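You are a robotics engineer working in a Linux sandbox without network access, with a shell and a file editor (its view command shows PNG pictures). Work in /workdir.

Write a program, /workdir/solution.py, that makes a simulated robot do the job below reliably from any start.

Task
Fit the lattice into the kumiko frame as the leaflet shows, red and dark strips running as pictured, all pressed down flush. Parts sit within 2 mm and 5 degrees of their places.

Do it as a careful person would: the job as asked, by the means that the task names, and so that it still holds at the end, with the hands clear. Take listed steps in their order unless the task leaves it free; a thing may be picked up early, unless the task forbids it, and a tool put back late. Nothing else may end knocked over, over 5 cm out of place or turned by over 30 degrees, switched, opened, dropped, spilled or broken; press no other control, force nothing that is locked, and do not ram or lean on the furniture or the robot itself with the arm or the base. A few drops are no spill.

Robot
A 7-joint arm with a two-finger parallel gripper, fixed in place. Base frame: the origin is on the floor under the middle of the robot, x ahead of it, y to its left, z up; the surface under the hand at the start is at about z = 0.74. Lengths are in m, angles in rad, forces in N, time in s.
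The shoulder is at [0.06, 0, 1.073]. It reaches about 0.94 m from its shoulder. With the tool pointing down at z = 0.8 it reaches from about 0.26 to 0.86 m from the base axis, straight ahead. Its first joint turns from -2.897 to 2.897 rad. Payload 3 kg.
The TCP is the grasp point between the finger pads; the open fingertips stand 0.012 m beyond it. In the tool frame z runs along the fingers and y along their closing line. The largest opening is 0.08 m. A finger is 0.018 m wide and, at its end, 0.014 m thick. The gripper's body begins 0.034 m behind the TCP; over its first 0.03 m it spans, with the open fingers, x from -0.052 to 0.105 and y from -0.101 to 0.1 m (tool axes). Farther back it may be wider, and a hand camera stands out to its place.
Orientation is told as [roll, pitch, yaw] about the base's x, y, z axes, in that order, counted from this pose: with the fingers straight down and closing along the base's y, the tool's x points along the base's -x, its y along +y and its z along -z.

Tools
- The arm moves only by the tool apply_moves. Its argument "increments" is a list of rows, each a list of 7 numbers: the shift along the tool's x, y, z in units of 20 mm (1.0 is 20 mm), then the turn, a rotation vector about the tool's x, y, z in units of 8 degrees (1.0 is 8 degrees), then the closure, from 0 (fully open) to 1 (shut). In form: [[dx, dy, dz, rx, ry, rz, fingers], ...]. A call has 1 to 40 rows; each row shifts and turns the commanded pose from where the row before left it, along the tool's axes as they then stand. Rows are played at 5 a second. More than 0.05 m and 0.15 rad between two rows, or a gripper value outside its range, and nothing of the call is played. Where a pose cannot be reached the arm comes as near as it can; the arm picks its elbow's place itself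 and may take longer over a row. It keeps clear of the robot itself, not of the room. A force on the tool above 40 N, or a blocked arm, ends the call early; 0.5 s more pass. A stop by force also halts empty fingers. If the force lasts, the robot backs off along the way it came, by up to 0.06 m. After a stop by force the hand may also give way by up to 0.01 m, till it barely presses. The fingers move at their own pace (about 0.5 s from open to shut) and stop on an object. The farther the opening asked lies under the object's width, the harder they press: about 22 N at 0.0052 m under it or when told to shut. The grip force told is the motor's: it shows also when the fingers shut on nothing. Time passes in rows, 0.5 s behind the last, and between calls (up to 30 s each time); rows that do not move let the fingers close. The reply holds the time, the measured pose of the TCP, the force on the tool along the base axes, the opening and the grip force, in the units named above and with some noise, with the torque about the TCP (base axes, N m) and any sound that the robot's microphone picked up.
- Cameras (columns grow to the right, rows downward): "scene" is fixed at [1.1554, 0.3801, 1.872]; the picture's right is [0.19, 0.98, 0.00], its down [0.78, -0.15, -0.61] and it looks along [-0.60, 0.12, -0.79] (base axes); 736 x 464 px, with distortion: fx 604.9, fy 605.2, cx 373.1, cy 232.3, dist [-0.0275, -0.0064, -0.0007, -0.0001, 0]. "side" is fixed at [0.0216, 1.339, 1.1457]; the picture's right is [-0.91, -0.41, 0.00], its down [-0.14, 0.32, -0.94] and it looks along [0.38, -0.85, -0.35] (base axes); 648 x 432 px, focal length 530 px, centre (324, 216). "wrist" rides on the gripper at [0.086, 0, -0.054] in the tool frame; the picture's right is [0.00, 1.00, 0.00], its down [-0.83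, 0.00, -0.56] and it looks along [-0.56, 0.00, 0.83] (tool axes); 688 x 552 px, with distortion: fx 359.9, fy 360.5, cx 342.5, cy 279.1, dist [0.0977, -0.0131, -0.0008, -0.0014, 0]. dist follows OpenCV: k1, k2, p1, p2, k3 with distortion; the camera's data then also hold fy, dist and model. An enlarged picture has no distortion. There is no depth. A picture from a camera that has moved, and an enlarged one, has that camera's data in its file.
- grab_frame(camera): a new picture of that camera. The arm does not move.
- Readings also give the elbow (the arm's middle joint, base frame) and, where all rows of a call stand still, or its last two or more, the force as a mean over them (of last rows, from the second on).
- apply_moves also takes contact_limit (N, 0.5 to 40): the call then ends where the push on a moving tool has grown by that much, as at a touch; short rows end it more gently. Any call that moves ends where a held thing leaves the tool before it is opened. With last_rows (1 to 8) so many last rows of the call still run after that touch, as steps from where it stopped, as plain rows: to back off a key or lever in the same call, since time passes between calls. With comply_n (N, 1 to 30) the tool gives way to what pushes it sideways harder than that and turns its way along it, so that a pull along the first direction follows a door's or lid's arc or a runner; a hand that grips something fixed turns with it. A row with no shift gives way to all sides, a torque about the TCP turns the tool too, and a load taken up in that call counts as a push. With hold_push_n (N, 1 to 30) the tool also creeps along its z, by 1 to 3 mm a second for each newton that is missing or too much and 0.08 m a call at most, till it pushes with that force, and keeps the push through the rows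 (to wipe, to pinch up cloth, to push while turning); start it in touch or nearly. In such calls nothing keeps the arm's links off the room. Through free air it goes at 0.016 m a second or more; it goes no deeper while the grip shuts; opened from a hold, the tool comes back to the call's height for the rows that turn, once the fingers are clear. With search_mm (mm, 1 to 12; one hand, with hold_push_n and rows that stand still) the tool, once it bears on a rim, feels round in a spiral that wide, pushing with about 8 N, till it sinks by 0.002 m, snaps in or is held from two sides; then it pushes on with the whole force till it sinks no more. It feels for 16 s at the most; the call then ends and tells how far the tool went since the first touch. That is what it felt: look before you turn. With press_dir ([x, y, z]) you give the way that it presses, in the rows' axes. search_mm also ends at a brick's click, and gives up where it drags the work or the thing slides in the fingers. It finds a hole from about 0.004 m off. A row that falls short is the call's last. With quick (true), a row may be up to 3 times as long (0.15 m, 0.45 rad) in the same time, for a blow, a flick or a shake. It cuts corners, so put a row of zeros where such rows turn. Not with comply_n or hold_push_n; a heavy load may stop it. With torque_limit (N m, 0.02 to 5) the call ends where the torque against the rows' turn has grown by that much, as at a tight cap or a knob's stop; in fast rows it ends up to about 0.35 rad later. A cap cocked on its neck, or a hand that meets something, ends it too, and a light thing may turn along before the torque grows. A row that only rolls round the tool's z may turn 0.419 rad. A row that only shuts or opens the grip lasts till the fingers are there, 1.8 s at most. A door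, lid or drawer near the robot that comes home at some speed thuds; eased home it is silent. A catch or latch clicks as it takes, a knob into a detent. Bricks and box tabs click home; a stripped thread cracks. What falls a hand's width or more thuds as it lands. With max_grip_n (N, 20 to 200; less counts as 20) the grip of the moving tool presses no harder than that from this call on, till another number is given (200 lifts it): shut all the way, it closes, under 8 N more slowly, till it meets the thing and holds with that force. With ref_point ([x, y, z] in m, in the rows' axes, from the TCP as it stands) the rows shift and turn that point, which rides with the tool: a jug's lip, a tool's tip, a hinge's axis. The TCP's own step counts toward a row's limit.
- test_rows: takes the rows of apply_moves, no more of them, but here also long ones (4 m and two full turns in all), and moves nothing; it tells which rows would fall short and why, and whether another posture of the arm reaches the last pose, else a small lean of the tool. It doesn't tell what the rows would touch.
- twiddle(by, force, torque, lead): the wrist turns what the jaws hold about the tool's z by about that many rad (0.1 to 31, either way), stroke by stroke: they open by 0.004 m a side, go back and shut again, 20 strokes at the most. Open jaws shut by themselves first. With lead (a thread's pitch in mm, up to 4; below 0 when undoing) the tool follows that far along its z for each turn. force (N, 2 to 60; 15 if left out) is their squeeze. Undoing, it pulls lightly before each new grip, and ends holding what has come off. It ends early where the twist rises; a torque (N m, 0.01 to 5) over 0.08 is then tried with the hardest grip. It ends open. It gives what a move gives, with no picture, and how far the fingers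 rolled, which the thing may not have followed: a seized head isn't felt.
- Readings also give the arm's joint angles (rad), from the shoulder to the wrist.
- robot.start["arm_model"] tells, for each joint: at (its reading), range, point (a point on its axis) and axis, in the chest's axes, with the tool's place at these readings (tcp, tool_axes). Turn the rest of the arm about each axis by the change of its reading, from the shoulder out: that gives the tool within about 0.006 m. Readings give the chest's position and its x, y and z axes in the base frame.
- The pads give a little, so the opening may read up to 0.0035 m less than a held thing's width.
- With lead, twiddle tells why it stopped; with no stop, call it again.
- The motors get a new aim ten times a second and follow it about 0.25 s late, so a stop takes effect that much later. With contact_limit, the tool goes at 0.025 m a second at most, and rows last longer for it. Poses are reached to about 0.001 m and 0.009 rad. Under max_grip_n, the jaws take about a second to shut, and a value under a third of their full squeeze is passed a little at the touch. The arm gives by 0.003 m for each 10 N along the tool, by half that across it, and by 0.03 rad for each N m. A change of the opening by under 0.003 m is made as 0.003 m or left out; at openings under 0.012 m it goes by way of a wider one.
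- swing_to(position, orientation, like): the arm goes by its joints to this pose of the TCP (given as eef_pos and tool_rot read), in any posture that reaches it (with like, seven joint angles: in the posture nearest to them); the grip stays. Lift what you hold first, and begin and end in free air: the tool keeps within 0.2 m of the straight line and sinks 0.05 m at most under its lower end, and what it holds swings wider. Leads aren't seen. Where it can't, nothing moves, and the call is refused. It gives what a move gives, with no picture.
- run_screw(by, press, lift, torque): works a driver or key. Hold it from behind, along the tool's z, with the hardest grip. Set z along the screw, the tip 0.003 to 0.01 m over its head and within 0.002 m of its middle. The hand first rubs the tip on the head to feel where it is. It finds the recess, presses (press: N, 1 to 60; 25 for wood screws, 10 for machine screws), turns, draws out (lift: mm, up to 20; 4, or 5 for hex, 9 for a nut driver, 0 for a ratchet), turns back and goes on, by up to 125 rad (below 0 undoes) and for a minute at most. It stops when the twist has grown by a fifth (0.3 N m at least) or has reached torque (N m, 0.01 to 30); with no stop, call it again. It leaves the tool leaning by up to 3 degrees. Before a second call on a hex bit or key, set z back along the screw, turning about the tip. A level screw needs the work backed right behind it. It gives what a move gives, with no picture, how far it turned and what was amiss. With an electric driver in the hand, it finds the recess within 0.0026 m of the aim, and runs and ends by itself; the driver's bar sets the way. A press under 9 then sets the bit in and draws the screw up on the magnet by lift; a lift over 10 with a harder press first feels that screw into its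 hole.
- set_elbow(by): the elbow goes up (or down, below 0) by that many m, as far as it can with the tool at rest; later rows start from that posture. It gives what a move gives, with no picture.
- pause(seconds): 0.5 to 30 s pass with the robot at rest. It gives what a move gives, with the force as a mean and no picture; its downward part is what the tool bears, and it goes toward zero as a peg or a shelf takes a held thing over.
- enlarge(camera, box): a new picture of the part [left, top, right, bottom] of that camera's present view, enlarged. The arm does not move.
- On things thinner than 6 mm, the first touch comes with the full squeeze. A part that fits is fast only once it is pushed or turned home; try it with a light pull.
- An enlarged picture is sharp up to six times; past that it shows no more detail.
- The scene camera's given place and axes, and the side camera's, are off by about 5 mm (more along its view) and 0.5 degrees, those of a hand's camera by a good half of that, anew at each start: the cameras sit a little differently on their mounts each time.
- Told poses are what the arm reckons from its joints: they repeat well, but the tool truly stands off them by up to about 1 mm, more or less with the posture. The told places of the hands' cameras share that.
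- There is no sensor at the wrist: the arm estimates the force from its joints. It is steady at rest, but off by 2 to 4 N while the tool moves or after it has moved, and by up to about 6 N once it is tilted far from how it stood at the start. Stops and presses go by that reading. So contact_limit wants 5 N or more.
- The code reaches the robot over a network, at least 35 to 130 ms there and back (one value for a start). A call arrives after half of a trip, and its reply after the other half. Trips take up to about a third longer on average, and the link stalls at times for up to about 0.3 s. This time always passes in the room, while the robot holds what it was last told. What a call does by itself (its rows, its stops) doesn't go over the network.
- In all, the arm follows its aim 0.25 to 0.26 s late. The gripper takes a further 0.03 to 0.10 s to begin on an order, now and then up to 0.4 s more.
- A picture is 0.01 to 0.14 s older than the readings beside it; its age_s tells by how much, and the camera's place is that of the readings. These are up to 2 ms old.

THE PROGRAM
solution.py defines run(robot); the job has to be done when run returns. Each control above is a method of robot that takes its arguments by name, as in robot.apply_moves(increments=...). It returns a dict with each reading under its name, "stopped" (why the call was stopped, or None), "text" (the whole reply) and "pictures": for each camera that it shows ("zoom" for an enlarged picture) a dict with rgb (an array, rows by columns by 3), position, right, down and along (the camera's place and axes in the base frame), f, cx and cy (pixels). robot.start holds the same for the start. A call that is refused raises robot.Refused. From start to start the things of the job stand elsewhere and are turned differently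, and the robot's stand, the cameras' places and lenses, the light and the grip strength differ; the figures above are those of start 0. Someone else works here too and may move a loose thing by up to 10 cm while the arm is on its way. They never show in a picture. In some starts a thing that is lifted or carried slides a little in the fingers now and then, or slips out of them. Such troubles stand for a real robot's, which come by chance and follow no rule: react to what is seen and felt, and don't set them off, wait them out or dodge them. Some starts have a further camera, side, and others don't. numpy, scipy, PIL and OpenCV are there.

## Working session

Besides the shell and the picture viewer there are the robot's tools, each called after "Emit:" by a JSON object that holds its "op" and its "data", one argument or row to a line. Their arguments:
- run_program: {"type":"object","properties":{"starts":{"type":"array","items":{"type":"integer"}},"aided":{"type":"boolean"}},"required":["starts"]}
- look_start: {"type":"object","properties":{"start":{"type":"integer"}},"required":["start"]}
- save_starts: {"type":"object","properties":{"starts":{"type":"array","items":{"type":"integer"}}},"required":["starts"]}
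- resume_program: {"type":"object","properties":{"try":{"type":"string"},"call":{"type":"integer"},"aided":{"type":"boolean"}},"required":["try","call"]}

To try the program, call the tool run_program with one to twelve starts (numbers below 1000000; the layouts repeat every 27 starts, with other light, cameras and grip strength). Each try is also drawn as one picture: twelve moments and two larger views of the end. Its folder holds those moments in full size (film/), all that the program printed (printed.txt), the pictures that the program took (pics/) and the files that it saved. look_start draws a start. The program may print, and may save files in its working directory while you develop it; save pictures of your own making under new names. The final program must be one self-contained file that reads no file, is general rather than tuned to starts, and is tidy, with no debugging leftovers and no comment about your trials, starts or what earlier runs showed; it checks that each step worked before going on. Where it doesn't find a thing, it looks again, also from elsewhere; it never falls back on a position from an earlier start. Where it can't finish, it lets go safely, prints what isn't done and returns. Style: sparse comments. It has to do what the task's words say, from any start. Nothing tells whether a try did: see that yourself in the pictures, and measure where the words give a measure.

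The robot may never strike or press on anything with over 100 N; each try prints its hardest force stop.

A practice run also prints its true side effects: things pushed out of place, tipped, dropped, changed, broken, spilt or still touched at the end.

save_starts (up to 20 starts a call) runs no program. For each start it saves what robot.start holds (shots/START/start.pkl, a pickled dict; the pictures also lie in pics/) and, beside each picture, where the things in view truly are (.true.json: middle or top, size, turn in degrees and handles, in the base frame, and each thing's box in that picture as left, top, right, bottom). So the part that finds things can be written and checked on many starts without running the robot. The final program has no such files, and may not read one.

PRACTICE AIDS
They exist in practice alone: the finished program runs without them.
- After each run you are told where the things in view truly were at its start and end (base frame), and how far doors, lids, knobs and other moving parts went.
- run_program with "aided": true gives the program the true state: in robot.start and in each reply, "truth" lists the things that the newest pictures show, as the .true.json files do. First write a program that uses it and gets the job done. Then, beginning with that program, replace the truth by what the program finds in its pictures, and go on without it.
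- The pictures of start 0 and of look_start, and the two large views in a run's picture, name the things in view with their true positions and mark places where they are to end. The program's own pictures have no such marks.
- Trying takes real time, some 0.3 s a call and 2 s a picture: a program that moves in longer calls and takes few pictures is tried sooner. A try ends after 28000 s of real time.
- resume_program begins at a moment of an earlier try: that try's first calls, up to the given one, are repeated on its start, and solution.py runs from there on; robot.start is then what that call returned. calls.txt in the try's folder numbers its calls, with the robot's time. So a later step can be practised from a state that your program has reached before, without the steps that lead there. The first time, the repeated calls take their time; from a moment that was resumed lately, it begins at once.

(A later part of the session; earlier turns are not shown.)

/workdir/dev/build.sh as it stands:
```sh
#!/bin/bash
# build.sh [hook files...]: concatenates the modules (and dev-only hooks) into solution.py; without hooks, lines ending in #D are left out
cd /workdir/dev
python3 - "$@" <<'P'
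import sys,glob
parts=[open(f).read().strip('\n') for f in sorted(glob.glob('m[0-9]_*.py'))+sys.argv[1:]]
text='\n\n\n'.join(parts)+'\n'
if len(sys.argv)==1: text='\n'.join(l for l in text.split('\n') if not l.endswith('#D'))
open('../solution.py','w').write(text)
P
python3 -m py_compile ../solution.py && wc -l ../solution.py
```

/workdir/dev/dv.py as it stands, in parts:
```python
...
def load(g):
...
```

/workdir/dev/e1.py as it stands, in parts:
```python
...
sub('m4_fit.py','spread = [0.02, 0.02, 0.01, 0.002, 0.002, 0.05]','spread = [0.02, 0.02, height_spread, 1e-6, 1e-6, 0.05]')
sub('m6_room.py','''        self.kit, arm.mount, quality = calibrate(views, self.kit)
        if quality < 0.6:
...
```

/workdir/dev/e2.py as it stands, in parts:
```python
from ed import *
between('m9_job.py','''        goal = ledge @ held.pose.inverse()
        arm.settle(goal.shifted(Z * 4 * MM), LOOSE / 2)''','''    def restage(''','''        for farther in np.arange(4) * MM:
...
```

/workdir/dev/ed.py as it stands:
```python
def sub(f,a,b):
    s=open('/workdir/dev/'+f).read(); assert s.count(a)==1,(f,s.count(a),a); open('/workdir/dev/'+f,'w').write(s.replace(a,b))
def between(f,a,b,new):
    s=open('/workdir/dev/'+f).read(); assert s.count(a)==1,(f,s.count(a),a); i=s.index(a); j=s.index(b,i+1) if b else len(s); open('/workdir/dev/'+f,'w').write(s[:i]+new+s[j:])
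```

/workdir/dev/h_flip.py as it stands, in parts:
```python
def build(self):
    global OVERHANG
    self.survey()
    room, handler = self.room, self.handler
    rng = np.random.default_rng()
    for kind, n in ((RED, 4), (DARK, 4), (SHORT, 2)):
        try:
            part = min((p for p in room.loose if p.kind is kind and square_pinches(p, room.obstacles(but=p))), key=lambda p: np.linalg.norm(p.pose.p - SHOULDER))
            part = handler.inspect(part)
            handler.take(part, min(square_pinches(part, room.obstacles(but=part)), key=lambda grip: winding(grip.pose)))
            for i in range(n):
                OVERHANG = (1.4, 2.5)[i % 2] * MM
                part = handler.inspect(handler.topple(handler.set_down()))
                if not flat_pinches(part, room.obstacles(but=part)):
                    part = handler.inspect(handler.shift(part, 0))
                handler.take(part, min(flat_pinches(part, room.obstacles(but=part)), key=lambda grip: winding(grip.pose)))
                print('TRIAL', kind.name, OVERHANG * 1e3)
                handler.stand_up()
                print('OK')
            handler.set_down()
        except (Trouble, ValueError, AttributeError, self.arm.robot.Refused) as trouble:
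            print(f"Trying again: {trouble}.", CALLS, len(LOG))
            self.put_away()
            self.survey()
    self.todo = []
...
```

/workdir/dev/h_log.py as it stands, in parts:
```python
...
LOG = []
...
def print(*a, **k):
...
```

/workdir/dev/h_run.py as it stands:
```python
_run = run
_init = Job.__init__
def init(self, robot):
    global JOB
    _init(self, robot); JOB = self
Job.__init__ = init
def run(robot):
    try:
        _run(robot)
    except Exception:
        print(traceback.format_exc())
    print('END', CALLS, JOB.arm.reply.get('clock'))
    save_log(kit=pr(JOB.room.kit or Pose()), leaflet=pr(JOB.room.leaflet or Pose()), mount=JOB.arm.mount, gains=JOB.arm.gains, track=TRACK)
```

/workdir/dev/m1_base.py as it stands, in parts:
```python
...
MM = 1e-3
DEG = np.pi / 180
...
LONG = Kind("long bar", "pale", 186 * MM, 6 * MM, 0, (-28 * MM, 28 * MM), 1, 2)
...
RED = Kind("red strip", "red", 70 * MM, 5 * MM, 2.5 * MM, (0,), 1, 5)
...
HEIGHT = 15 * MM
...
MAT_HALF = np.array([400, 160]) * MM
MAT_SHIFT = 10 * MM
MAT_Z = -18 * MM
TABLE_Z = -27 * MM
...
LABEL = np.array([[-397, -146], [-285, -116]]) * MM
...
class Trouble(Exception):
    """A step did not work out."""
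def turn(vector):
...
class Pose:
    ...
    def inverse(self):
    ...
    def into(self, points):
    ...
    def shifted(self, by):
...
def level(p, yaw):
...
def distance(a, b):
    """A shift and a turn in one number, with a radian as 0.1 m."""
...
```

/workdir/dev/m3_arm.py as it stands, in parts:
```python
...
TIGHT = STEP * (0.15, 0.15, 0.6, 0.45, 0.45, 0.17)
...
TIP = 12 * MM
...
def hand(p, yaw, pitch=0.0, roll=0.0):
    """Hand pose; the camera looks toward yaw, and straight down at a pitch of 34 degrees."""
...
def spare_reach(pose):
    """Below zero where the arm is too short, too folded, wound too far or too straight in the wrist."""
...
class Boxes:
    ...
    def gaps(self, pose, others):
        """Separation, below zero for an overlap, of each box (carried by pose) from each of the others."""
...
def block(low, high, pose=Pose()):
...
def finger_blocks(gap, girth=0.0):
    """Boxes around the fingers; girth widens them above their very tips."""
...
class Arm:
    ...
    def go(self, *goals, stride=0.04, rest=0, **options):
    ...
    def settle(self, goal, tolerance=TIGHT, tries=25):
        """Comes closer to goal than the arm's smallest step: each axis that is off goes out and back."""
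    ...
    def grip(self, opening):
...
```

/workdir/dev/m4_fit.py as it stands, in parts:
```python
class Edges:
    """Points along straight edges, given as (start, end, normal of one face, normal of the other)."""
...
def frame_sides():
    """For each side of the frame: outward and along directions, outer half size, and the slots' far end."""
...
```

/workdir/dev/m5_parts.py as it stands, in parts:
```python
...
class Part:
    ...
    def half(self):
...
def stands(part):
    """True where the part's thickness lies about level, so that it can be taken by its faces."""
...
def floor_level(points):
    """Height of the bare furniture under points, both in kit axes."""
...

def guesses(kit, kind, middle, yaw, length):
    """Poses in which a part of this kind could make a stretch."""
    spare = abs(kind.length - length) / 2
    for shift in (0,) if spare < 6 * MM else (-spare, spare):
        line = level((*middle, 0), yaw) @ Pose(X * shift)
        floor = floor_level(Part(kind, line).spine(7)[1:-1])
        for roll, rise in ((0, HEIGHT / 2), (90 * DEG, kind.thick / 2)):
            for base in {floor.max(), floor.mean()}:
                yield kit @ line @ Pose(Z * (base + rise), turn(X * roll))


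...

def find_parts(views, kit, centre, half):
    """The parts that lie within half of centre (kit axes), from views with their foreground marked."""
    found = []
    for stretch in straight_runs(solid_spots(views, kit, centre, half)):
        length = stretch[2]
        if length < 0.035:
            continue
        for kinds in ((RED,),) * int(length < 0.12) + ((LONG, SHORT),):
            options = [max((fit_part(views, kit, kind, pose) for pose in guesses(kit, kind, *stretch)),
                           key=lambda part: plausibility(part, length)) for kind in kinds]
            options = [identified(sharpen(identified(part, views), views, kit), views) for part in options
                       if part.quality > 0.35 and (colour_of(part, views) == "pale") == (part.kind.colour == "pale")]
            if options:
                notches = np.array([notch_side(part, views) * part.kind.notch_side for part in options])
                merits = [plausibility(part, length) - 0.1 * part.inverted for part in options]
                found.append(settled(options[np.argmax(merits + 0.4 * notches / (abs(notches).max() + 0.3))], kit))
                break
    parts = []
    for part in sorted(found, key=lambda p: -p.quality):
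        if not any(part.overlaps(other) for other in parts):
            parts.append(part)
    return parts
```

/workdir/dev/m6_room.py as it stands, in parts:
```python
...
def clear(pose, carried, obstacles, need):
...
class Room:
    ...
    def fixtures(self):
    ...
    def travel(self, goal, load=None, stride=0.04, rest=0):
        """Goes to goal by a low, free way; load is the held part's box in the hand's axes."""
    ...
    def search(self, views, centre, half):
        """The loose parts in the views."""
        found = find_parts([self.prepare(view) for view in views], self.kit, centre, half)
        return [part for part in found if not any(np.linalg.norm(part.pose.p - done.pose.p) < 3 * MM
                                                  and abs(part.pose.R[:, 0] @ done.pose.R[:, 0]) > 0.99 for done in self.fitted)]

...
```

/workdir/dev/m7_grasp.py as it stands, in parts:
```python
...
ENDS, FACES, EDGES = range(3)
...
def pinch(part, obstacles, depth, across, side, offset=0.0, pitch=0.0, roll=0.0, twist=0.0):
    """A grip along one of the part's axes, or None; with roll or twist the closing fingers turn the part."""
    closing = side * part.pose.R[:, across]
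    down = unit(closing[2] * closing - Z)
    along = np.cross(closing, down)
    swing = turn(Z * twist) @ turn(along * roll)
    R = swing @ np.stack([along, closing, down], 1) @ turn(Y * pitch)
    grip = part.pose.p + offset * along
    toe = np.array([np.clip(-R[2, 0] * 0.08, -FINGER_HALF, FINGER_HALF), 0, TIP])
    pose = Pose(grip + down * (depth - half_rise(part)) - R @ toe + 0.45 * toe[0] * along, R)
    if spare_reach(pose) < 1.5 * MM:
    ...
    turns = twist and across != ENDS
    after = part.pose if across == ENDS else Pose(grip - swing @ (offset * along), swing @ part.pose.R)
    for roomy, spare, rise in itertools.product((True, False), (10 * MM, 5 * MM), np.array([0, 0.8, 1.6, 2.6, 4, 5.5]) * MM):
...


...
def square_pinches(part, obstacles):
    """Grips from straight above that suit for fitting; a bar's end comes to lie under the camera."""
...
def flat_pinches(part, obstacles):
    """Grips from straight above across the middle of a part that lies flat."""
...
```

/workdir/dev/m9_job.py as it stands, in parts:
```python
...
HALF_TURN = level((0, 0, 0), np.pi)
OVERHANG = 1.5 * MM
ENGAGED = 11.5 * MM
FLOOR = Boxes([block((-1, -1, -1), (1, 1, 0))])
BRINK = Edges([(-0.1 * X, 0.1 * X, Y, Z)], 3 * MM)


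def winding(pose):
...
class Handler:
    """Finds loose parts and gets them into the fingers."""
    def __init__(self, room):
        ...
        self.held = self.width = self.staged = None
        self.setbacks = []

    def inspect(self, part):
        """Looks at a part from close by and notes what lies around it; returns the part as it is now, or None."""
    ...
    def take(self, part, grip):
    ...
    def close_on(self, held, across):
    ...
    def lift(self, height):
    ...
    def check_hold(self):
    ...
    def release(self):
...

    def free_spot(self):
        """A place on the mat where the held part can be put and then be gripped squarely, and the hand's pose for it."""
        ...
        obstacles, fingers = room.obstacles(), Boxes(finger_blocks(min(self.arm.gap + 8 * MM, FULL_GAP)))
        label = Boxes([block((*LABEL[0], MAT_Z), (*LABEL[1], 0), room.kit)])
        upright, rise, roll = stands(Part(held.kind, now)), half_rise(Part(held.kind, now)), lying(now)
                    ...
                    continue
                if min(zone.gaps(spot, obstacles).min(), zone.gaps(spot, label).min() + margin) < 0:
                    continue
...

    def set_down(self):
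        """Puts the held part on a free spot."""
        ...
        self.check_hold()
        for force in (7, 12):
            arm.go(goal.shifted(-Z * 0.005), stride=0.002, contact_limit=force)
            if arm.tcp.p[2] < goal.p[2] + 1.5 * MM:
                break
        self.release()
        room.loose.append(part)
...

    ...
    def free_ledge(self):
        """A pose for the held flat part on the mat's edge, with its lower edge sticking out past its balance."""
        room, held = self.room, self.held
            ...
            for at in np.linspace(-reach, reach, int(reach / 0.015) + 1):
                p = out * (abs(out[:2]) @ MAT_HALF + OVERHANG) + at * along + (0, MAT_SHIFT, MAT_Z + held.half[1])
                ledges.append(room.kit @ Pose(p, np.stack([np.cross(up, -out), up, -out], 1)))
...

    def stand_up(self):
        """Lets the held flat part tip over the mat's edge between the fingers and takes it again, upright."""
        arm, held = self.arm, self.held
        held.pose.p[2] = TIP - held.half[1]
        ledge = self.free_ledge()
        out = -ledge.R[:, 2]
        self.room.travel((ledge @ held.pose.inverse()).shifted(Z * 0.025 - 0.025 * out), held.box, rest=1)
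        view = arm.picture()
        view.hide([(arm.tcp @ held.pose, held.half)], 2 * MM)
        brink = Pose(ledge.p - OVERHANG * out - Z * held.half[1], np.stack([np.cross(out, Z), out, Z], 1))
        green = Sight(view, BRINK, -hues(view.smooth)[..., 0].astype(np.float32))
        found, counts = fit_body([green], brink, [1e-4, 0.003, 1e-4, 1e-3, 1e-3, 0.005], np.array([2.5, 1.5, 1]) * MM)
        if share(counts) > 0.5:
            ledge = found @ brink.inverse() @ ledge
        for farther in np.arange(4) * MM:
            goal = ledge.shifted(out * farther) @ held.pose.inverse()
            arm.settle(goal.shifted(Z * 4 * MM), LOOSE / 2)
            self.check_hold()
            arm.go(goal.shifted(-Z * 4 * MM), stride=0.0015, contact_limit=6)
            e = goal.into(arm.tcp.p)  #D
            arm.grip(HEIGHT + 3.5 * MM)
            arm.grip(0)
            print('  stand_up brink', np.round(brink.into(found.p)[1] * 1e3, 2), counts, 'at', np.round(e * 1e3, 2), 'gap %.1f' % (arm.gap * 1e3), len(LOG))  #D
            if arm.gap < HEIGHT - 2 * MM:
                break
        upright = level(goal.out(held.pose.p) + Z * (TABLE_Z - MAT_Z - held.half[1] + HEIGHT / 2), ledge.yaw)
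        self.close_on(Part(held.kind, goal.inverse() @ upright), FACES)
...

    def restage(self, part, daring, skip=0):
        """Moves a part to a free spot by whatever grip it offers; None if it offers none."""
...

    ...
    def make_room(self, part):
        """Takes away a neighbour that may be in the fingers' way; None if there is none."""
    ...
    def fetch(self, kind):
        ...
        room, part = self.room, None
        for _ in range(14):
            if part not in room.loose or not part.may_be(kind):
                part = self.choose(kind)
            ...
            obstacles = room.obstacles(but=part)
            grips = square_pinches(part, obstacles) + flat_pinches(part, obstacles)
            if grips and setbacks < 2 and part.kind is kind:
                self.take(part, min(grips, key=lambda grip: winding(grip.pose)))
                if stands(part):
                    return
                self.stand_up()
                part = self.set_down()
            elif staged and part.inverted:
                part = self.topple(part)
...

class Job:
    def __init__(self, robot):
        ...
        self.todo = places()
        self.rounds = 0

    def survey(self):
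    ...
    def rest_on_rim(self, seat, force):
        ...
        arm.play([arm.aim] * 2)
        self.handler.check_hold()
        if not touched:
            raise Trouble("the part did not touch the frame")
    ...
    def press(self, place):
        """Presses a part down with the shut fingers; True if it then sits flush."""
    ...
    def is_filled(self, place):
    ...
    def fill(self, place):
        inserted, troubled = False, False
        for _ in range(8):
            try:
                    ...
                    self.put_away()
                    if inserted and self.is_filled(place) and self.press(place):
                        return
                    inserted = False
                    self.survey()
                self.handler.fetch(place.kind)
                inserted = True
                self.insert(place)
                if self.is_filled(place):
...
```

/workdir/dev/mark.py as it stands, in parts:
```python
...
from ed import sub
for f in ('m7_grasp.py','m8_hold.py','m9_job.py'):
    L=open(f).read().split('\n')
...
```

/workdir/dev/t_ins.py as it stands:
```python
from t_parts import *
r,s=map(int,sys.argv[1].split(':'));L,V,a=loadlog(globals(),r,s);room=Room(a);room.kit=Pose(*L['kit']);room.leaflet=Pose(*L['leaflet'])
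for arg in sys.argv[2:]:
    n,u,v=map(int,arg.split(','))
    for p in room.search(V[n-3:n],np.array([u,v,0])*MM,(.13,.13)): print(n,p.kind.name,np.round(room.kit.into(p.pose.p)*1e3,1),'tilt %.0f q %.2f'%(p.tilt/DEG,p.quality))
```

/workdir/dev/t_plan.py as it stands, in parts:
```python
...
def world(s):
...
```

View /tmp/a.png

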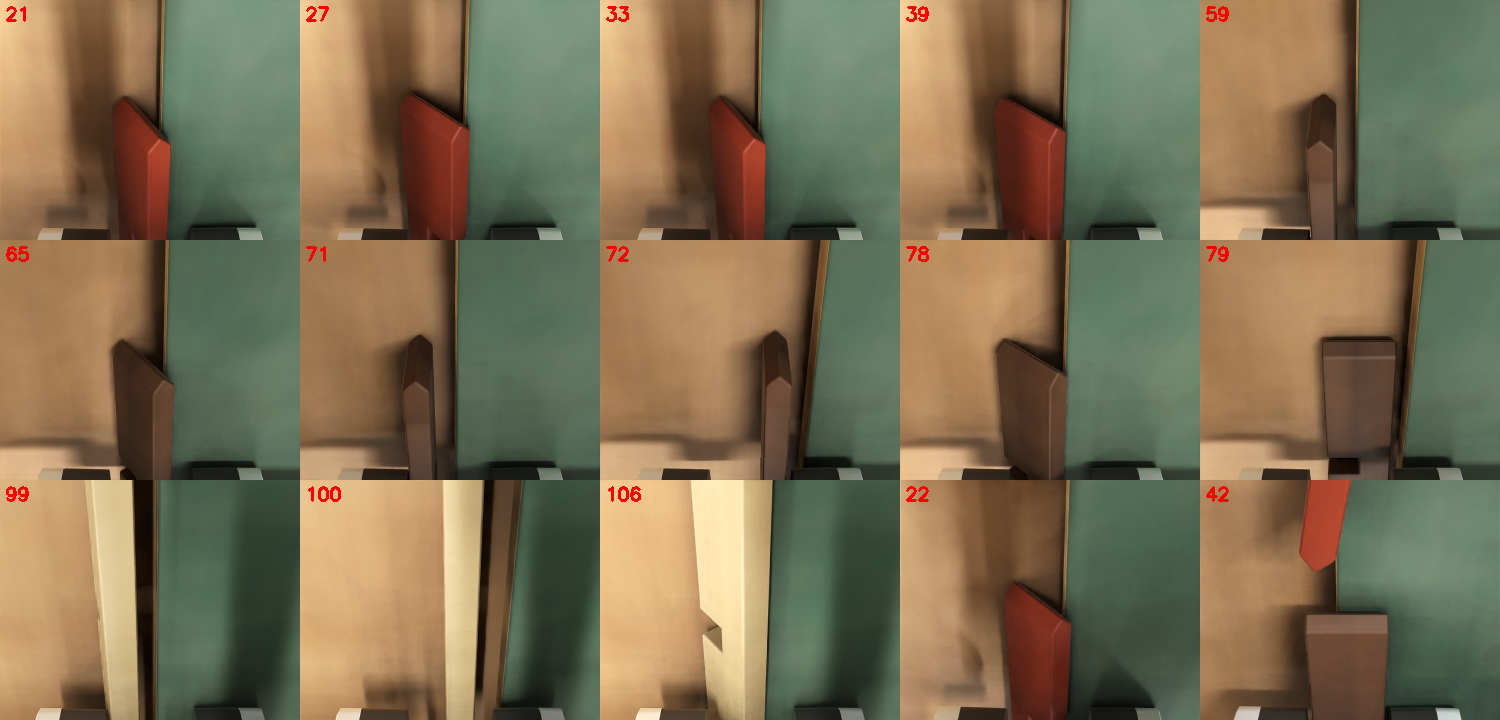

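```bash
cd /workdir/dev; cat > e3.py <<'P'
from ed import *
between('m9_job.py','''    def stand_up(self):''','''    def restage(''','''    def stand_up(self):
        """Edges the held flat part over the mat's brink till it tips between the fingers, and takes it again, upright."""
        arm, held = self.arm, self.held
        held.pose.p[2] = TIP - held.half[1]
        ledge = self.free_ledge()
        out = -ledge.R[:, 2]
        goal = ledge.shifted(-out * 2 * MM) @ held.pose.inverse()
        self.room.travel(goal.shifted(Z * 0.02), held.box)
        for _ in range(10):
            arm.settle(goal.shifted(Z * 3 * MM), 2 * TIGHT)
            self.check_hold()
            self.touch_down(goal, 7)
            arm.grip(HEIGHT + 3.5 * MM)
            arm.grip(HEIGHT - 3.5 * MM)
            goal = goal.shifted(out * ((arm.tcp.p - goal.p) @ out + 0.7 * MM))
            if arm.gap < HEIGHT - 2 * MM:
                break
        print('  stand_up', _, 'at %.1f' % ((arm.tcp.out(held.pose.p) - ledge.p) @ out * 1e3), 'gap %.1f' % (arm.gap * 1e3), len(LOG))  #D
        arm.opening = HEIGHT + 3.5 * MM
        goal = goal.shifted(out * 2.5 * MM + Z * 0.5 * MM)
        arm.go(arm.aim, goal, rest=1)
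        upright = level((*goal.out(held.pose.p)[:2], self.room.kit.p[2] + TABLE_Z + HEIGHT / 2), ledge.yaw)
        self.close_on(Part(held.kind, arm.tcp.inverse() @ upright), FACES)
        self.lift(0.03)

''')
sub('m9_job.py','''        for force in (7, 12):
            arm.go(goal.shifted(-Z * 0.005), stride=0.002, contact_limit=force)
            if arm.tcp.p[2] < goal.p[2] + 1.5 * MM:
                break
        self.release()''','''        self.touch_down(goal, 7)
        self.release()''')
sub('m9_job.py','''    def free_spot(self):''','''    def touch_down(self, goal, force):
        """Lowers the hand till it touches; a stop well above goal may be noise and is tried again, harder."""
        for limit in (force, force + 5):
            self.arm.go(goal.shifted(-Z * 5 * MM), stride=0.002, contact_limit=limit)
            if self.arm.tcp.p[2] < goal.p[2] + 1.3 * MM:
                break

    def free_spot(self):''')
sub('m9_job.py','OVERHANG = 1.5 * MM\n','')
sub('m9_job.py','BRINK = Edges([(-0.1 * X, 0.1 * X, Y, Z)], 3 * MM)\n','')
sub('m9_job.py','p = out * (abs(out[:2]) @ MAT_HALF + OVERHANG) + at','p = out * (abs(out[:2]) @ MAT_HALF) + at')
sub('m9_job.py','"""A pose for the held flat part on the mat\'s edge, with its lower edge sticking out past its balance."""','"""A pose for the held flat part that balances on the mat\'s brink, with its lower edge outward."""')
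P
python3 e3.py; sed -i '/OVERHANG/d' h_flip.py; sed -i "s/^                handler.stand_up()/                print('TRIAL', kind.name); handler.stand_up()/" h_flip.py; ./build.sh h_log.py h_flip.py h_run.py; grep -n "def free_ledge" -A20 m9_job.py
```

```text
1969 ../solution.py
163:    def free_ledge(self):
164-        """A pose for the held flat part that balances on the mat's brink, with its lower edge outward."""
165-        room, held = self.room, self.held
166-        now = self.arm.tcp @ held.pose
167-        up, ledges = np.sign(now.R[2, 1]) * Z, []
168-        for out, along, *_ in frame_sides():
169-            reach = along[:2] @ MAT_HALF - held.half[0] - 0.01
170-            for at in np.linspace(-reach, reach, int(reach / 0.015) + 1):
171-                p = out * (abs(out[:2]) @ MAT_HALF) + at * along + (0, MAT_SHIFT, MAT_Z + held.half[1])
172-                ledges.append(room.kit @ Pose(p, np.stack([np.cross(up, -out), up, -out], 1)))
173-        obstacles, fingers = room.obstacles(), Boxes(finger_blocks(HEIGHT + 10 * MM))
174-        others = Boxes([part.box for part in room.loose] + room.fixtures()[2:])
175-        for margin in (0.04, 0.012):
176-            body = Boxes([(Pose(), held.half + (0.008, 0.005, margin))])
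177-            for ledge in sorted(ledges, key=lambda ledge: distance(ledge, now)):
178-                goal = ledge @ held.pose.inverse()
179-                if spare_reach(goal.shifted(-ledge.R[:, 2] * margin)) > margin and spare_reach(goal) > margin and body.gaps(ledge, others).min() > 0 \
180-                        and clear(goal.shifted(Z * 5 * MM), fingers, obstacles, (3 * MM, 5 * MM, margin)):
181-                    return ledge
182-        raise Trouble("no free place at the mat's edge")
183-
```

Emit:
{"op": "run_program", "data": {
  "starts": [72,4,0],
  "aided": true
}}

```text
start 72: the program ran to its end; ended at 557 s after 386 calls; force stops 1, the hardest at 40 N; side effects: none; picture: runs/029_start72/film.png
truly, at the start (base frame, m): long lattice bar middle [0.639, 0.158, 0.756], turned 136.0 degrees; short lattice bar middle [0.231, 0.704, 0.743], turned 51.0 degrees; long lattice bar middle [0.668, 0.187, 0.756], turned 133.0 degrees; short lattice bar middle [0.314, 0.437, 0.756], turned 133.0 degrees; red padauk strip middle [0.598, 0.136, 0.756], turned -55.0 degrees; dark walnut strip middle [0.233, 0.571, 0.756], turned 75.0 degrees; red padauk strip middle [0.766, 0.194, 0.756], turned 109.0 degrees; dark walnut strip middle [0.294, 0.546, 0.756], turned -163.0 degrees; red padauk strip middle [0.694, 0.377, 0.756], turned -167.0 degrees; dark walnut strip middle [0.352, 0.65, 0.756], turned 123.0 degrees; red padauk strip middle [0.842, 0.334, 0.756], turned 51.0 degrees; dark walnut strip middle [0.4, 0.744, 0.756], turned -80.0 degrees; red padauk strip middle [0.64, 0.524, 0.756], turned -62.0 degrees; dark walnut strip middle [0.424, 0.65, 0.756], turned 128.0 degrees; kumiko leaflet middle [0.358, 0.196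, 0.873], turned 137.0 degrees; oak kumiko frame middle [0.545, 0.424, 0.758], turned 135.0 degrees
truly, at the end (base frame, m): long lattice bar middle [0.639, 0.158, 0.756], turned 136.0 degrees; short lattice bar middle [0.231, 0.704, 0.743], turned 51.0 degrees; long lattice bar middle [0.668, 0.187, 0.756], turned 133.0 degrees; short lattice bar middle [0.314, 0.437, 0.756], turned 133.0 degrees; red padauk strip middle [0.598, 0.136, 0.756], turned -55.0 degrees; dark walnut strip middle [0.234, 0.571, 0.756], turned 75.0 degrees; red padauk strip middle [0.781, 0.15, 0.756], turned 45.0 degrees; dark walnut strip middle [0.758, 0.212, 0.756], turned 45.0 degrees; red padauk strip middle [0.694, 0.377, 0.756], turned -167.0 degrees; dark walnut strip middle [0.352, 0.65, 0.756], turned 123.0 degrees; red padauk strip middle [0.842, 0.334, 0.756], turned 51.0 degrees; dark walnut strip middle [0.4, 0.744, 0.756], turned -80.0 degrees; red padauk strip middle [0.64, 0.524, 0.756], turned -62.0 degrees; dark walnut strip middle [0.424, 0.65, 0.756], turned 128.0 degrees; oak kumiko frame middle [0.545, 0.424, 0.758], turned 135.0 degrees; kumiko kit board middle [0.538, 0.417, 0.748], turned 135.0 degrees

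start 4: the program ran to its end; ended at 1083 s after 756 calls; force stops 2, the hardest at 40 N; side effects: none; picture: runs/029_start4/film.png
truly, at the start (base frame, m): long lattice bar middle [0.828, 0.068, 0.756], turned -93.0 degrees; short lattice bar middle [0.613, -0.34, 0.756], turned 90.0 degrees; long lattice bar middle [0.79, -0.034, 0.756], turned 91.0 degrees; short lattice bar middle [0.745, -0.32, 0.756], turned -89.0 degrees; red padauk strip middle [0.847, 0.237, 0.754], turned 178.0 degrees; dark walnut strip middle [0.846, -0.308, 0.749], turned 137.0 degrees; red padauk strip middle [0.685, 0.223, 0.756], turned 109.0 degrees; dark walnut strip middle [0.524, -0.285, 0.756], turned 129.0 degrees; red padauk strip middle [0.639, 0.303, 0.756], turned -156.0 degrees; dark walnut strip middle [0.531, -0.346, 0.756], turned -166.0 degrees; red padauk strip middle [0.555, 0.159, 0.756], turned 93.0 degrees; dark walnut strip middle [0.715, -0.388, 0.756], turned 94.0 degrees; red padauk strip middle [0.529, 0.169, 0.756], turned 86.0 degrees; dark walnut strip middle [0.716, -0.444, 0.756], turned 171.0 degrees; oak kumiko frame middle [0.665, -0.065, 0.758], turned -90.0 degrees; kumiko kit board middle [0.675, -0.065, 0.748], turned -90.0 degrees
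truly, at the end (base frame, m): long lattice bar middle [0.828, 0.067, 0.756], turned -93.0 degrees; short lattice bar middle [0.637, -0.274, 0.756], turned 90.0 degrees; long lattice bar middle [0.79, -0.035, 0.756], turned 91.0 degrees; short lattice bar middle [0.745, -0.321, 0.756], turned -88.0 degrees; red padauk strip middle [0.849, 0.237, 0.754], turned 179.0 degrees; dark walnut strip middle [0.847, -0.309, 0.749], turned 137.0 degrees; red padauk strip middle [0.685, 0.222, 0.756], turned 109.0 degrees; dark walnut strip middle [0.545, -0.275, 0.756], turned 90.0 degrees; red padauk strip middle [0.639, 0.302, 0.756], turned -156.0 degrees; dark walnut strip middle [0.531, -0.347, 0.756], turned -166.0 degrees; red padauk strip middle [0.549, 0.158, 0.751], turned 93.0 degrees; dark walnut strip middle [0.715, -0.389, 0.756], turned 94.0 degrees; red padauk strip middle [0.574, 0.235, 0.756], turned 1.0 degrees; dark walnut strip middle [0.716, -0.445, 0.756], turned 171.0 degrees; oak kumiko frame middle [0.666, -0.066, 0.758], turned -90.0 degrees; kumiko kit board middle [0.675, -0.066, 0.748], turned -90.0 degrees

start 0: the program ran to its end; ended at 893 s after 620 calls; force stops 1, the hardest at 40 N; side effects: none; picture: runs/029_start0/film.png
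truly, at the start (base frame, m): long lattice bar middle [0.461, 0.338, 0.756], turned -45.0 degrees; short lattice bar middle [0.338, 0.792, 0.756], turned 139.0 degrees; long lattice bar middle [0.527, 0.329, 0.756], turned 133.0 degrees; short lattice bar middle [0.284, 0.67, 0.756], turned 46.0 degrees; red padauk strip middle [0.572, 0.373, 0.756], turned 46.0 degrees; dark walnut strip middle [0.12, 0.826, 0.756], turned -54.0 degrees; red padauk strip middle [0.489, 0.211, 0.747], turned 153.0 degrees; dark walnut strip middle [0.185, 0.566, 0.756], turned 152.0 degrees; red padauk strip middle [0.658, 0.311, 0.756], turned -42.0 degrees; dark walnut strip middle [0.074, 0.707, 0.756], turned -23.0 degrees; red padauk strip middle [0.668, 0.51, 0.756], turned 177.0 degrees; dark walnut strip middle [0.176, 0.675, 0.756], turned -168.0 degrees; red padauk strip middle [0.538, 0.472, 0.756], turned 106.0 degrees; dark walnut strip middle [0.119, 0.72, 0.756], turned 144.0 degrees; kumiko leaflet middle [0.186, 0.372, 0.873], turned 136.0 degrees; oak kumiko frame middle [0.403, 0.566, 0.758], turned 135.0 degrees
truly, at the end (base frame, m): long lattice bar middle [0.461, 0.338, 0.756], turned -45.0 degrees; short lattice bar middle [0.338, 0.792, 0.756], turned 139.0 degrees; long lattice bar middle [0.527, 0.329, 0.756], turned 134.0 degrees; short lattice bar middle [0.276, 0.693, 0.752], turned 45.0 degrees; red padauk strip middle [0.7, 0.354, 0.756], turned 45.0 degrees; dark walnut strip middle [0.12, 0.826, 0.756], turned -54.0 degrees; red padauk strip middle [0.489, 0.211, 0.747], turned 153.0 degrees; dark walnut strip middle [0.185, 0.566, 0.756], turned 152.0 degrees; red padauk strip middle [0.658, 0.311, 0.756], turned -42.0 degrees; dark walnut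 strip middle [0.074, 0.707, 0.756], turned -23.0 degrees; red padauk strip middle [0.668, 0.51, 0.756], turned 177.0 degrees; dark walnut strip middle [0.593, 0.375, 0.756], turned 45.0 degrees; red padauk strip middle [0.538, 0.472, 0.756], turned 106.0 degrees; dark walnut strip middle [0.119, 0.72, 0.756], turned 144.0 degrees; oak kumiko frame middle [0.403, 0.566, 0.758], turned 135.0 degrees; kumiko kit board middle [0.396, 0.559, 0.748], turned 135.0 degrees
```

```bash
cd /workdir/dev; for s in 72 4 0; do echo == $s; grep -v "^  inspect.*q 0.[6-9]\|^survey\|^rim" ../runs/029_start$s/out.txt | cut -c1-130 | sed 's/stand_up brink//' | tr '\n' ' ' | sed 's/TRIAL/\nT/g; s/  */ /g'; echo; done
```

```text
== 72
 0.8957312806158153 [ 0.325 0.345 1.394 1.555 3.317 -11.179] 
T red strip stand_up 0 at -2.1 gap 12.2 21 OK 
T red strip stand_up 0 at -2.1 gap 12.2 25 OK 
T red strip stand_up 0 at -1.5 gap 12.2 29 OK 
T red strip stand_up 0 at -2.0 gap 12.2 33 OK 
T dark strip stand_up 0 at -2.4 gap 12.2 41 OK 
T dark strip stand_up 0 at -1.7 gap 12.2 45 OK 
T dark strip stand_up 0 at -2.5 gap 12.2 49 OK STOP stopped in row 1: the force on the tool passed its limit at ['take', 'close_on', 'grip', 'play'] 
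T dark strip stand_up 0 at -1.7 gap 12.2 53 OK Trying again: min() iterable argument is empty. [307] 53 The lattice is fitted and pressed flush. END [323] 557.2 
== 4
 0.9916201117318436 [-0.092 0.826 2.615 -1.087 5.277 0.79 ] 
T red strip stand_up 4 at 0.5 gap 11.4 20 OK 
T red strip stand_up 3 at 1.0 gap 11.4 24 OK 
T red strip stand_up 4 at 0.5 gap 11.4 28 OK STOP stopped in row 1: the force on the tool passed its limit at ['take', 'close_on', 'grip', 'play'] 
T red strip stand_up 4 at 0.5 gap 11.4 32 OK 
T dark strip stand_up 5 at 1.3 gap 11.4 40 OK 
T dark strip stand_up 6 at 2.2 gap 11.4 44 OK 
T dark strip stand_up 4 at 1.7 gap 11.4 48 OK 
T dark strip stand_up 7 at 1.3 gap 11.4 52 OK 
T short bar stand_up 4 at 1.2 gap 11.4 60 OK 
T short bar STOP stopped in row 4: the force on the tool passed its limit at ['stand_up', 'touch_down', 'go', 'play'] stand_up 4 at 2.3 gap 11.2 64 OK The lattice is fitted and pressed flush. END [692] 1082.7 
== 0
 0.9857142857142858 [-0.046 0.038 -5.837 -3.55 -0.917 0.134] 
T red strip stand_up 3 at 0.7 gap 11.1 20 OK 
T red strip stand_up 4 at 1.1 gap 11.1 24 OK 
T red strip stand_up 3 at 0.8 gap 11.1 28 OK STOP stopped in row 1: the force on the tool passed its limit at ['take', 'close_on', 'grip', 'play'] 
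T red strip stand_up 4 at 1.0 gap 11.1 32 OK 
T dark strip stand_up 5 at 1.8 gap 11.1 40 OK 
T dark strip stand_up 6 at 1.1 gap 11.1 44 OK 
T dark strip stand_up 5 at 1.1 gap 11.1 48 OK 
T dark strip stand_up 5 at 1.5 gap 11.1 52 OK 
T short bar Trying again: no free place at the mat's edge. [526] 60 The lattice is fitted and pressed flush. END [550] 892.8 
```

```bash
cd /workdir/dev; cat t_plan.py; cat t_far2.py | head -30
```

```text
from t_parts import *
def world(s):
    T=truth(s);st=start(s)
    room=Room(Arm.__new__(Arm));k=find_kit(View(st['pictures']['scene'],gains=balancing_gains(View(st['pictures']['scene']),(.5,.1),.75)),(.5,.1),.75)
    A=k.p[1]>.2
    c=min([(.403,.566),(.474,.495),(.544,.424)] if A else [(x,y) for x in (.665,.715) for y in (-.015,-.065,-.115)],key=lambda c:np.linalg.norm(k.p[:2]-c))
    room.kit=level((*c,.767),135*DEG if A else -90*DEG);room.leaflet=room.kit@Pose([0,.19,TABLE_Z])
    for t in T:
        if 'leaflet' in t['name']: room.leaflet=level((*t['centre'][:2],.74),t['yaw']*DEG)@Pose([0,-.0945,0])
    for t in T:
        if t['name'] in NAME:
            kind=NAME[t['name']];p=level(t['centre'],t['yaw']*DEG);roll=90*DEG if t['tilt']>45 else 0
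            ends=floor_level(room.kit.into(Part(kind,p).spine(2)));pitch=0
            if t['tilt'] not in (0,90):
                pitch=-np.sign(ends[1]-ends[0])*(t['tilt']*DEG if t['tilt']<45 else np.arcsin((t['foot_top_z'][1]-.74-.007)/kind.length))
            room.loose.append(Part(kind,p@Pose(R=turn(Y*pitch)@turn(X*roll))))
    return room
def desc(g): return '%s o%d p%d r%d t%d'%('EFD'[g.across],g.pose.dbg[2]*1e3,*np.round(np.array(g.pose.dbg[3:])/DEG))
if __name__=='__main__':
  for s in map(int,sys.argv[1:]) if sys.argv[1:] else range(27):
    room=world(s);t0=time.time();out=[]
    for kind in KINDS:
      todo=[p for p in room.loose if p.kind is kind]
      for p in sorted(todo,key=lambda p:not square_pinches(p,room.obstacles(but=p))):
        ob=room.obstacles(but=p)
        if not square_pinches(p,ob):
            g=next(any_pinches(p,ob,1),None);u,v,_=room.kit.into(p.pose.p)
            if g is None or abs(g.pose.dbg[3])>.4 or abs(g.pose.dbg[4])>.3:
                sh=next(shoves(room,p),None) if g is None else None
                g2=next(any_pinches(p,ob,3),None) if g is None else None
                out.append(f"{kind.name[:4]} t{p.tilt/DEG:.0f} u{u:.2f} v{v:.2f} r{np.linalg.norm((p.pose.p-SHOULDER)[:2]):.2f}: "+(desc(g) if g else 'none')+(' %s %s'%('DRAG' if sh.on_top else 'shove',np.round(sh.shift@room.kit.R*1e3)[:2]) if sh else '')+(' daring '+desc(g2)+('' if g2.roomy else ' tight') if g2 else ''))
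        room.loose.remove(p)
    if out: print(s,'%.0fs'%(time.time()-t0),' | '.join(out))
from t_plan import *
room=world(10)
p=max((p for p in room.loose if p.kind is DARK),key=lambda p:np.linalg.norm((p.pose.p-SHOULDER)[:2]))
room.loose=[p];ob=room.obstacles(but=p);print(room.kit.into(p.spine(2)))
for way in (p.pose.R[:,0],-p.pose.R[:,0]):
  print('way',way@room.kit.R)
  for st in list(draggers(p,way))[16:]:
    if spare_reach(st)>0: print(round(spare_reach(st)*1e3),np.round(np.array(list(margins(st,SHUT,ob)))*1e3),can_move(st,way*.025,ob))
  for far in (.025,.04,.06,.09):
    q=Part(DARK,p.pose.shifted(way*far));print(far,slides_free(p,[q.pose],ob),[desc(g) for g in itertools.islice(any_pinches(q,ob,2),2)])
```

```bash
cd /workdir/dev; cat > t_ledge.py <<'P'
from t_plan import *
for s in range(27):
    room=world(s);h=Handler(room);res=[]
    for kind in (LONG,RED):
        L=list(room.loose); 
        room.loose.remove(next(p for p in room.loose if p.kind is kind))
        for flip in (1,-1):
            room.arm.tcp=hand(room.kit.p+Z*.05,room.kit.yaw)
            h.held=Part(kind,Pose([0,0,TIP-kind.thick/2],turn(X*90*DEG*flip)))
            try:
                l=h.free_ledge();res.append(np.round(room.kit.into(l.p)[:2]*100).astype(int).tolist())
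            except Trouble: res.append(None)
        room.loose=L
    print(s,res[0],res[2],end=' | ')
P
python3 t_ledge.py
```

```text
0 None [-40, -7] | 1 [40, 3] [40, 9] | 2 None [40, -1] | 3 None [40, 12] | 4 [-2, -15] [-2, -15] | 5 [-40, -1] [17, -15] | 6 [-40, -5] [-2, -15] | 7 [40, 3] [40, 3] | 8 [-2, -15] [-2, -15] | 9 None [-36, 17] | 10 [-14, -15] [-17, -15] | 11 [-30, -15] [-2, -15] | 12 [-30, 17] [32, 17] | 13 None [-29, 17] | 14 [-30, -15] [-2, -15] | 15 None [40, 13] | 16 [2, -15] [-2, -15] | 17 [-2, -15] [-2, -15] | 18 None [32, 17] | 19 [-30, -15] [17, -15] | 20 [-2, -15] [-2, -15] | 21 [-27, -15] [-2, -15] | 22 [-30, -15] [-2, -15] | 23 None [-36, 17] | 24 None [17, -15] | 25 [-40, 7] [-2, -15] | 26 None [36, 17] | 
```

```bash
cd /workdir/dev; cat > e4.py <<'P'
from ed import *
between('m9_job.py','''    def free_ledge(self):''','''    def stand_up(''','''    def free_ledge(self, held, now):
        """A pose for the held flat part that balances on the mat's brink, with its lower edge outward."""
        room = self.room
        up, ledges = np.sign(now.R[2, 1]) * Z, []
        for out, along, *_ in frame_sides():
            reach = along[:2] @ MAT_HALF - 0.03
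            for at in np.linspace(-reach, reach, int(reach / 0.008)):
                p = out * (abs(out[:2]) @ MAT_HALF) + at * along + (0, MAT_SHIFT, MAT_Z + held.half[1])
                ledges.append(room.kit @ Pose(p, np.stack([np.cross(up, -out), up, -out], 1)))
        obstacles, fingers = room.obstacles(), Boxes(finger_blocks(HEIGHT + 16 * MM))
        others = Boxes([part.box for part in room.loose] + room.fixtures()[2:])
        for margin in (0.04, 0.02, 0.008):
            body = Boxes([(Pose(), held.half + (0.006, 0.005, margin))])
            for ledge in sorted(ledges, key=lambda ledge: distance(ledge, now)):
                goal = ledge @ held.pose.inverse()
                if min(spare_reach(goal), spare_reach(goal.shifted(-ledge.R[:, 2] * margin))) < margin:
                    continue
                if body.gaps(ledge, others).min() > 0 and clear(goal.shifted(Z * 5 * MM), fingers, obstacles, (3 * MM, 5 * MM, margin)):
                    return ledge
        raise Trouble("no free place at the mat's edge")

''')
sub('m9_job.py','ledge = self.free_ledge()','ledge = self.free_ledge(held, arm.tcp @ held.pose)')
sub('m9_job.py','goal = ledge.shifted(-out * 2 * MM)','goal = ledge.shifted(-out * 3 * MM)')
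sub('m9_job.py','''        for _ in range(10):
            arm.settle(goal.shifted(Z * 3 * MM), 2 * TIGHT)''','''        for _ in range(14):
            arm.settle(goal.shifted(Z * 3 * MM), 2 * TIGHT)''')
sub('m9_job.py','if arm.gap < HEIGHT - 2 * MM:','if arm.gap < HEIGHT - 1.8 * MM:')
P
python3 e4.py; sed -i 's/h.free_ledge()/h.free_ledge(h.held,room.arm.tcp@h.held.pose)/; s/print(s,res\[0\],res\[2\]/print(s,res[0],res[1]/' t_ledge.py; python3 t_ledge.py
```

```text
0 [40, 12] [-40, 11] | 1 [-37, 17] [40, 11] | 2 None [-40, 7] | 3 [-34, 17] [-34, 17] | 4 [-37, -15] [-1, -15] | 5 [-40, 0] [-40, 0] | 6 [-40, -3] [-40, -3] | 7 [-32, 17] [40, 0] | 8 [-30, -15] [-1, -15] | 9 [-34, 17] [-40, 12] | 10 [-40, -10] [40, -5] | 11 [-40, -12] [-40, -12] | 12 [-37, 17] [-40, 11] | 13 [-35, 17] [-35, 17] | 14 [-29, -15] [-1, -15] | 15 [-37, 17] [-40, 11] | 16 [-35, -15] [40, -10] | 17 [-40, -5] [34, -15] | 18 [34, 17] [-40, 7] | 19 [-27, -15] [-27, -15] | 20 [-1, -15] [40, -10] | 21 [-25, -15] [40, -5] | 22 [-40, -9] [-40, -9] | 23 None [-40, 7] | 24 [-40, -12] [-40, -12] | 25 [-40, 7] [-22, -15] | 26 [-35, 17] [-40, 9] | 
```

```bash
cd /workdir/dev; cat > e5.py <<'P'
from ed import *
between('m9_job.py','''    def free_ledge(self, held, now):''','''    def stand_up(''','''    def free_ledge(self, part, grip, loose):
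        """A pose, clear of the loose parts, in which a flat part balances on the mat's brink with its lower edge outward."""
        room = self.room
        up, ledges = np.sign(part.pose.R[2, 1]) * Z, []
        for out, along, *_ in frame_sides():
            reach = along[:2] @ MAT_HALF - 0.03
            for at in np.linspace(-reach, reach, int(reach / 0.008)):
                p = out * (abs(out[:2]) @ MAT_HALF) + at * along + (0, MAT_SHIFT, MAT_Z + part.half[1])
                ledges.append(room.kit @ Pose(p, np.stack([np.cross(up, -out), up, -out], 1)))
        boxes = room.fixtures() + [other.box for other in loose if other is not part]
        obstacles, above_mat, fingers = Boxes(boxes), Boxes(boxes[2:]), Boxes(finger_blocks(HEIGHT + 16 * MM))
        for margin in (0.04, 0.02, 0.008):
            body = Boxes([(Pose(), part.half + (0.006, 0.005, margin))])
            for ledge in sorted(ledges, key=lambda ledge: distance(ledge, part.pose)):
                goal = ledge @ grip.held.inverse()
                if min(spare_reach(goal), spare_reach(goal.shifted(-ledge.R[:, 2] * margin))) < margin:
                    continue
                if body.gaps(ledge, above_mat).min() > 0 and clear(goal.shifted(Z * 5 * MM), fingers, obstacles, (3 * MM, 5 * MM, margin)):
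                    return ledge
        return None

    def set_upright(self, part, grips):
        """Stands a flat part up, or else makes room for that at the mat's brink."""
        for grip in grips:
            ledge = self.free_ledge(part, grip, self.room.loose)
            if ledge:
                self.take(part, grip)
                self.stand_up(ledge)
                return self.set_down()
        for ledge in filter(None, (self.free_ledge(part, grip, []) for grip in grips)):
            self.keep_free.append((ledge, part.half + 0.04))
            if self.make_room(Part(part.kind, ledge)):
                return part
        raise Trouble("no free place at the mat's brink")

''')
sub('m9_job.py','''    def stand_up(self):''','''    def stand_up(self, ledge):''')
sub('m9_job.py','''        ledge = self.free_ledge(held, arm.tcp @ held.pose)
''','')
sub('m9_job.py','''        self.setbacks = []

''','''        self.setbacks, self.keep_free = [], []

''')
sub('m9_job.py','''label = Boxes([block((*LABEL[0], MAT_Z), (*LABEL[1], 0), room.kit)])''','''barred = Boxes([block((*LABEL[0], MAT_Z), (*LABEL[1], 0), room.kit)] + self.keep_free)''')
sub('m9_job.py','zone.gaps(spot, label)','zone.gaps(spot, barred)')
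sub('m9_job.py','''            grips = square_pinches(part, obstacles) + flat_pinches(part, obstacles)
            if grips and setbacks < 2 and part.kind is kind:
                self.take(part, min(grips, key=lambda grip: winding(grip.pose)))
                if stands(part):
                    return
                self.stand_up()
                part = self.set_down()
''','''            grips = sorted(square_pinches(part, obstacles) + flat_pinches(part, obstacles), key=lambda grip: winding(grip.pose))
            if grips and setbacks < 2 and part.kind is kind:
                if stands(part):
                    return self.take(part, grips[0])
                part = self.set_upright(part, grips)
''')
# resting guesses
sub('m5_parts.py','''def guesses(kit, kind, middle, yaw, length):
    """Poses in which a part of this kind could make a stretch."""
    spare = abs(kind.length - length) / 2
    for shift in (0,) if spare < 6 * MM else (-spare, spare):
        line = level((*middle, 0), yaw) @ Pose(X * shift)
        floor = floor_level(Part(kind, line).spine(7)[1:-1])
        for roll, rise in ((0, HEIGHT / 2), (90 * DEG, kind.thick / 2)):
            for base in {floor.max(), floor.mean()}:
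                yield kit @ line @ Pose(Z * (base + rise), turn(X * roll))
''','''def resting(part, kit, fitted):
    """Heights and slopes at which a part could lie here: level, or on the two points that would bear it."""
    spine, along = part.spine(60), np.linspace(-1, 1, 60) * part.half[0]
    floor = floor_level(spine)
    for other in fitted:
        floor[np.all(abs(other.pose.into(kit.out(spine))[:, :2]) < other.half[:2], 1)] = 0
    slopes = (floor[30:, None] - floor[:30]) / (along[30:, None] - along[:30])
    heights = floor[:30] - slopes * along[:30]
    best = heights.argmax()
    return {(floor[10:-10].max(), 0.0), (floor_level(spine[10:-10]).mean().round(4), 0.0), (heights.flat[best], slopes.flat[best])}


def guesses(kit, fitted, kind, middle, yaw, length):
    """Poses in which a part of this kind could make a stretch."""
    spare = abs(kind.length - length) / 2
    for shift in (0,) if spare < 6 * MM else (-spare, spare):
        line = level((*middle, 0), yaw) @ Pose(X * shift)
        for base, slope in resting(Part(kind, line), kit, fitted):
            for roll, rise in ((0, HEIGHT / 2), (90 * DEG, kind.thick / 2)):
                yield kit @ line @ Pose(Z * (base + rise), turn(Y * -np.arctan(slope)) @ turn(X * roll))
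''')
sub('m5_parts.py','def find_parts(views, kit, centre, half):','def find_parts(views, kit, fitted, centre, half):')
sub('m5_parts.py','guesses(kit, kind, *stretch)','guesses(kit, fitted, kind, *stretch)')
sub('m6_room.py','self.kit, centre, half)\n        return [part','self.kit, self.fitted, centre, half)\n        return [part')
sub('m7_grasp.py','''    grip = part.pose.p + offset * along
''','''    grip = part.pose.p + offset * (along + Z * (along @ part.pose.R[:, 0]) * part.pose.R[2, 0])
''')
sub('m7_grasp.py','Pose(grip - swing @ (offset * along), swing @ part.pose.R)','Pose(grip + swing @ (part.pose.p - grip), swing @ part.pose.R)')
sub('m9_job.py','''        inserted, troubled = False, False
        for _ in range(8):''','''        troubled = self.lowered = False
        for _ in range(14):''')
sub('m9_job.py','''                    if inserted and self.is_filled(place) and self.press(place):
                        return
                    inserted = False
''','''                    if self.lowered and self.is_filled(place) and self.press(place):
                        return
                    self.lowered = False
''')
sub('m9_job.py','''                inserted = True
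''','')
sub('m9_job.py','''            handler.check_hold()
            for force in (10, 20):''','''            self.lowered = True
            handler.check_hold()
            for force in (10, 20):''')
sub('m9_job.py','''        self.rounds = 0
''','''        self.rounds, self.lowered = 0, False
''')
P
python3 e5.py; python3 - <<'P'
from dv import *
load(globals())
print(resting(Part(LONG,level((.2,0,0),0)),Pose(),[]),resting(Part(LONG,level((.03,0,0),0)),Pose(),[]),resting(Part(RED,level((.4,0,0),0)),Pose(),[]),resting(Part(RED,level((.3,0,0),0)),Pose(),[]))
P
cat t_parts.py; python3 t_ins.py 25:74 38,34,30 41,34,30 54,23,35 68,23,32 72,47,27 85,24,32 89,38,30 92,38,30 96,240,30
```

```text
{(np.float64(-0.018), 0.0), (np.float64(-0.018000000000000002), 0.0)} {(np.float64(-0.0135), 0.0), (np.float64(-0.0053804347826086965), np.float64(0.10343618513323982)), (np.float64(0.0), 0.0)} {(np.float64(-0.018000000000000002), 0.0), (np.float64(-0.0225), 0.0), (np.float64(-0.018150000000000003), np.float64(-0.2528571428571428))} {(np.float64(-0.018), 0.0), (np.float64(-0.018000000000000002), 0.0)}
from dv import *
load(globals())
NAME={'long lattice bar':LONG,'short lattice bar':SHORT,'red padauk strip':RED,'dark walnut strip':DARK}
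def draw(v,parts,im=None):
    im=v.rgb[:,:,::-1].copy() if im is None else im
    for p in parts:
        for u in v.project(p.pose.out(DETAILS[p.kind].at)): cv2.circle(im,tuple(np.round(u).astype(int)),0,(255,0,0),-1)
    return im
def compare(parts,s,verbose=True):
    T=[t for t in truth(s) if t['name'] in NAME];used=set();out=[]
    for t in T:
        d=[np.linalg.norm(p.pose.p-t['centre']) for p in parts];i=int(np.argmin(d));p=parts[i]
        if d[i]>.02: print('  MISSED',t['name'],t['centre'],t['tilt']);continue
        used.add(i);dy=(p.pose.yaw/DEG-t['yaw']+90)%180-90;out.append(p.quality)
        if verbose or d[i]>.0025 or abs(dy)>2 or abs(p.tilt/DEG-t['tilt'])>5 or p.kind!=NAME[t['name']] or p.quality<.6:
            print('  ',t['name'],'OK' if p.kind==NAME[t['name']] else 'WRONG '+p.kind.name,(p.pose.p-t['centre'])*1e3,'dyaw %.1f tilt %.0f/%d q %.2f'%(dy,p.tilt/DEG,t['tilt'],p.quality))
    for i,p in enumerate(parts):
        if i not in used: print('  EXTRA',p.kind.name,p.pose.p,round(p.quality,2))
    print('   q',np.round(sorted(out),2))
if __name__=='__main__':
  for arg in sys.argv[1:]:
    n,s=map(int,arg.split(':'))
    L,V,a=loadlog(globals(),n,s);V=V[:12];room=Room(a);room.kit=Pose(*L['kit']);room.leaflet=Pose(*L['leaflet'])
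    t=time.time()
    for v in V: room.prepare(v)
    t1=time.time();parts=find_parts(V,room.kit,np.zeros(3),(.56,.32));print(s,len(parts),'%.1f %.1f'%(t1-t,time.time()-t1))
    compare(parts,s,len(sys.argv)==2)
    ims=[]
    for v in V[5:8]+V[9:12]:
        f=np.dstack([v.strips*255]*3).astype(np.uint8);f[v.hidden>0]=(90,0,0);f[(v.telling<.5)&(v.hidden==0)]=(0,70,0)
        ims+=[draw(v,parts),f]
    mont(ims,4,470)
38 short bar [-16.9 -27.9  -7.6] tilt 0 q 0.72
38 short bar [25.5 31.1 -7. ] tilt 89 q 0.67
41 long bar [-16.3 -27.8  -7.8] tilt 0 q 0.66
41 long bar [-46.5  43.7  -0.3] tilt 89 q 0.66
54 short bar [-11.5 -27.8  -7.5] tilt 0 q 0.76
54 short bar [25.4 31.1 -7. ] tilt 89 q 0.60
68 dark strip [143.9 -60.7 -10.3] tilt 0 q 0.94
68 short bar [26.4 30.9 -7. ] tilt 90 q 0.67
72 long bar [-66.2  47.5   1.8] tilt 90 q 0.61
85 dark strip [143.9 -60.6 -10.1] tilt 0 q 0.89
85 short bar [ 10.9 -27.5  -7.2] tilt 0 q 0.71
85 short bar [24.2 31.8 -6.3] tilt 90 q 0.65
89 dark strip [144.4 -60.7 -10.7] tilt 0 q 0.83
89 long bar [37.6 29.6 -8.3] tilt 89 q 0.57
92 dark strip [144.2 -60.6 -10.4] tilt 0 q 0.83
92 short bar [ 11.7 -27.6  -7.6] tilt 0 q 0.72
92 long bar [33.9 30.4 -7.6] tilt 90 q 0.57
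96 dark strip [197.6 139.9 -10.3] tilt 0 q 0.96
96 short bar [381.   84.  -10.5] tilt 0 q 0.93
96 short bar [254.7  80.9 -10.2] tilt 0 q 0.91
96 long bar [194.   29.2  -5.6] tilt 90 q 0.86
96 dark strip [279.9 135.3 -10.5] tilt 0 q 0.85
```

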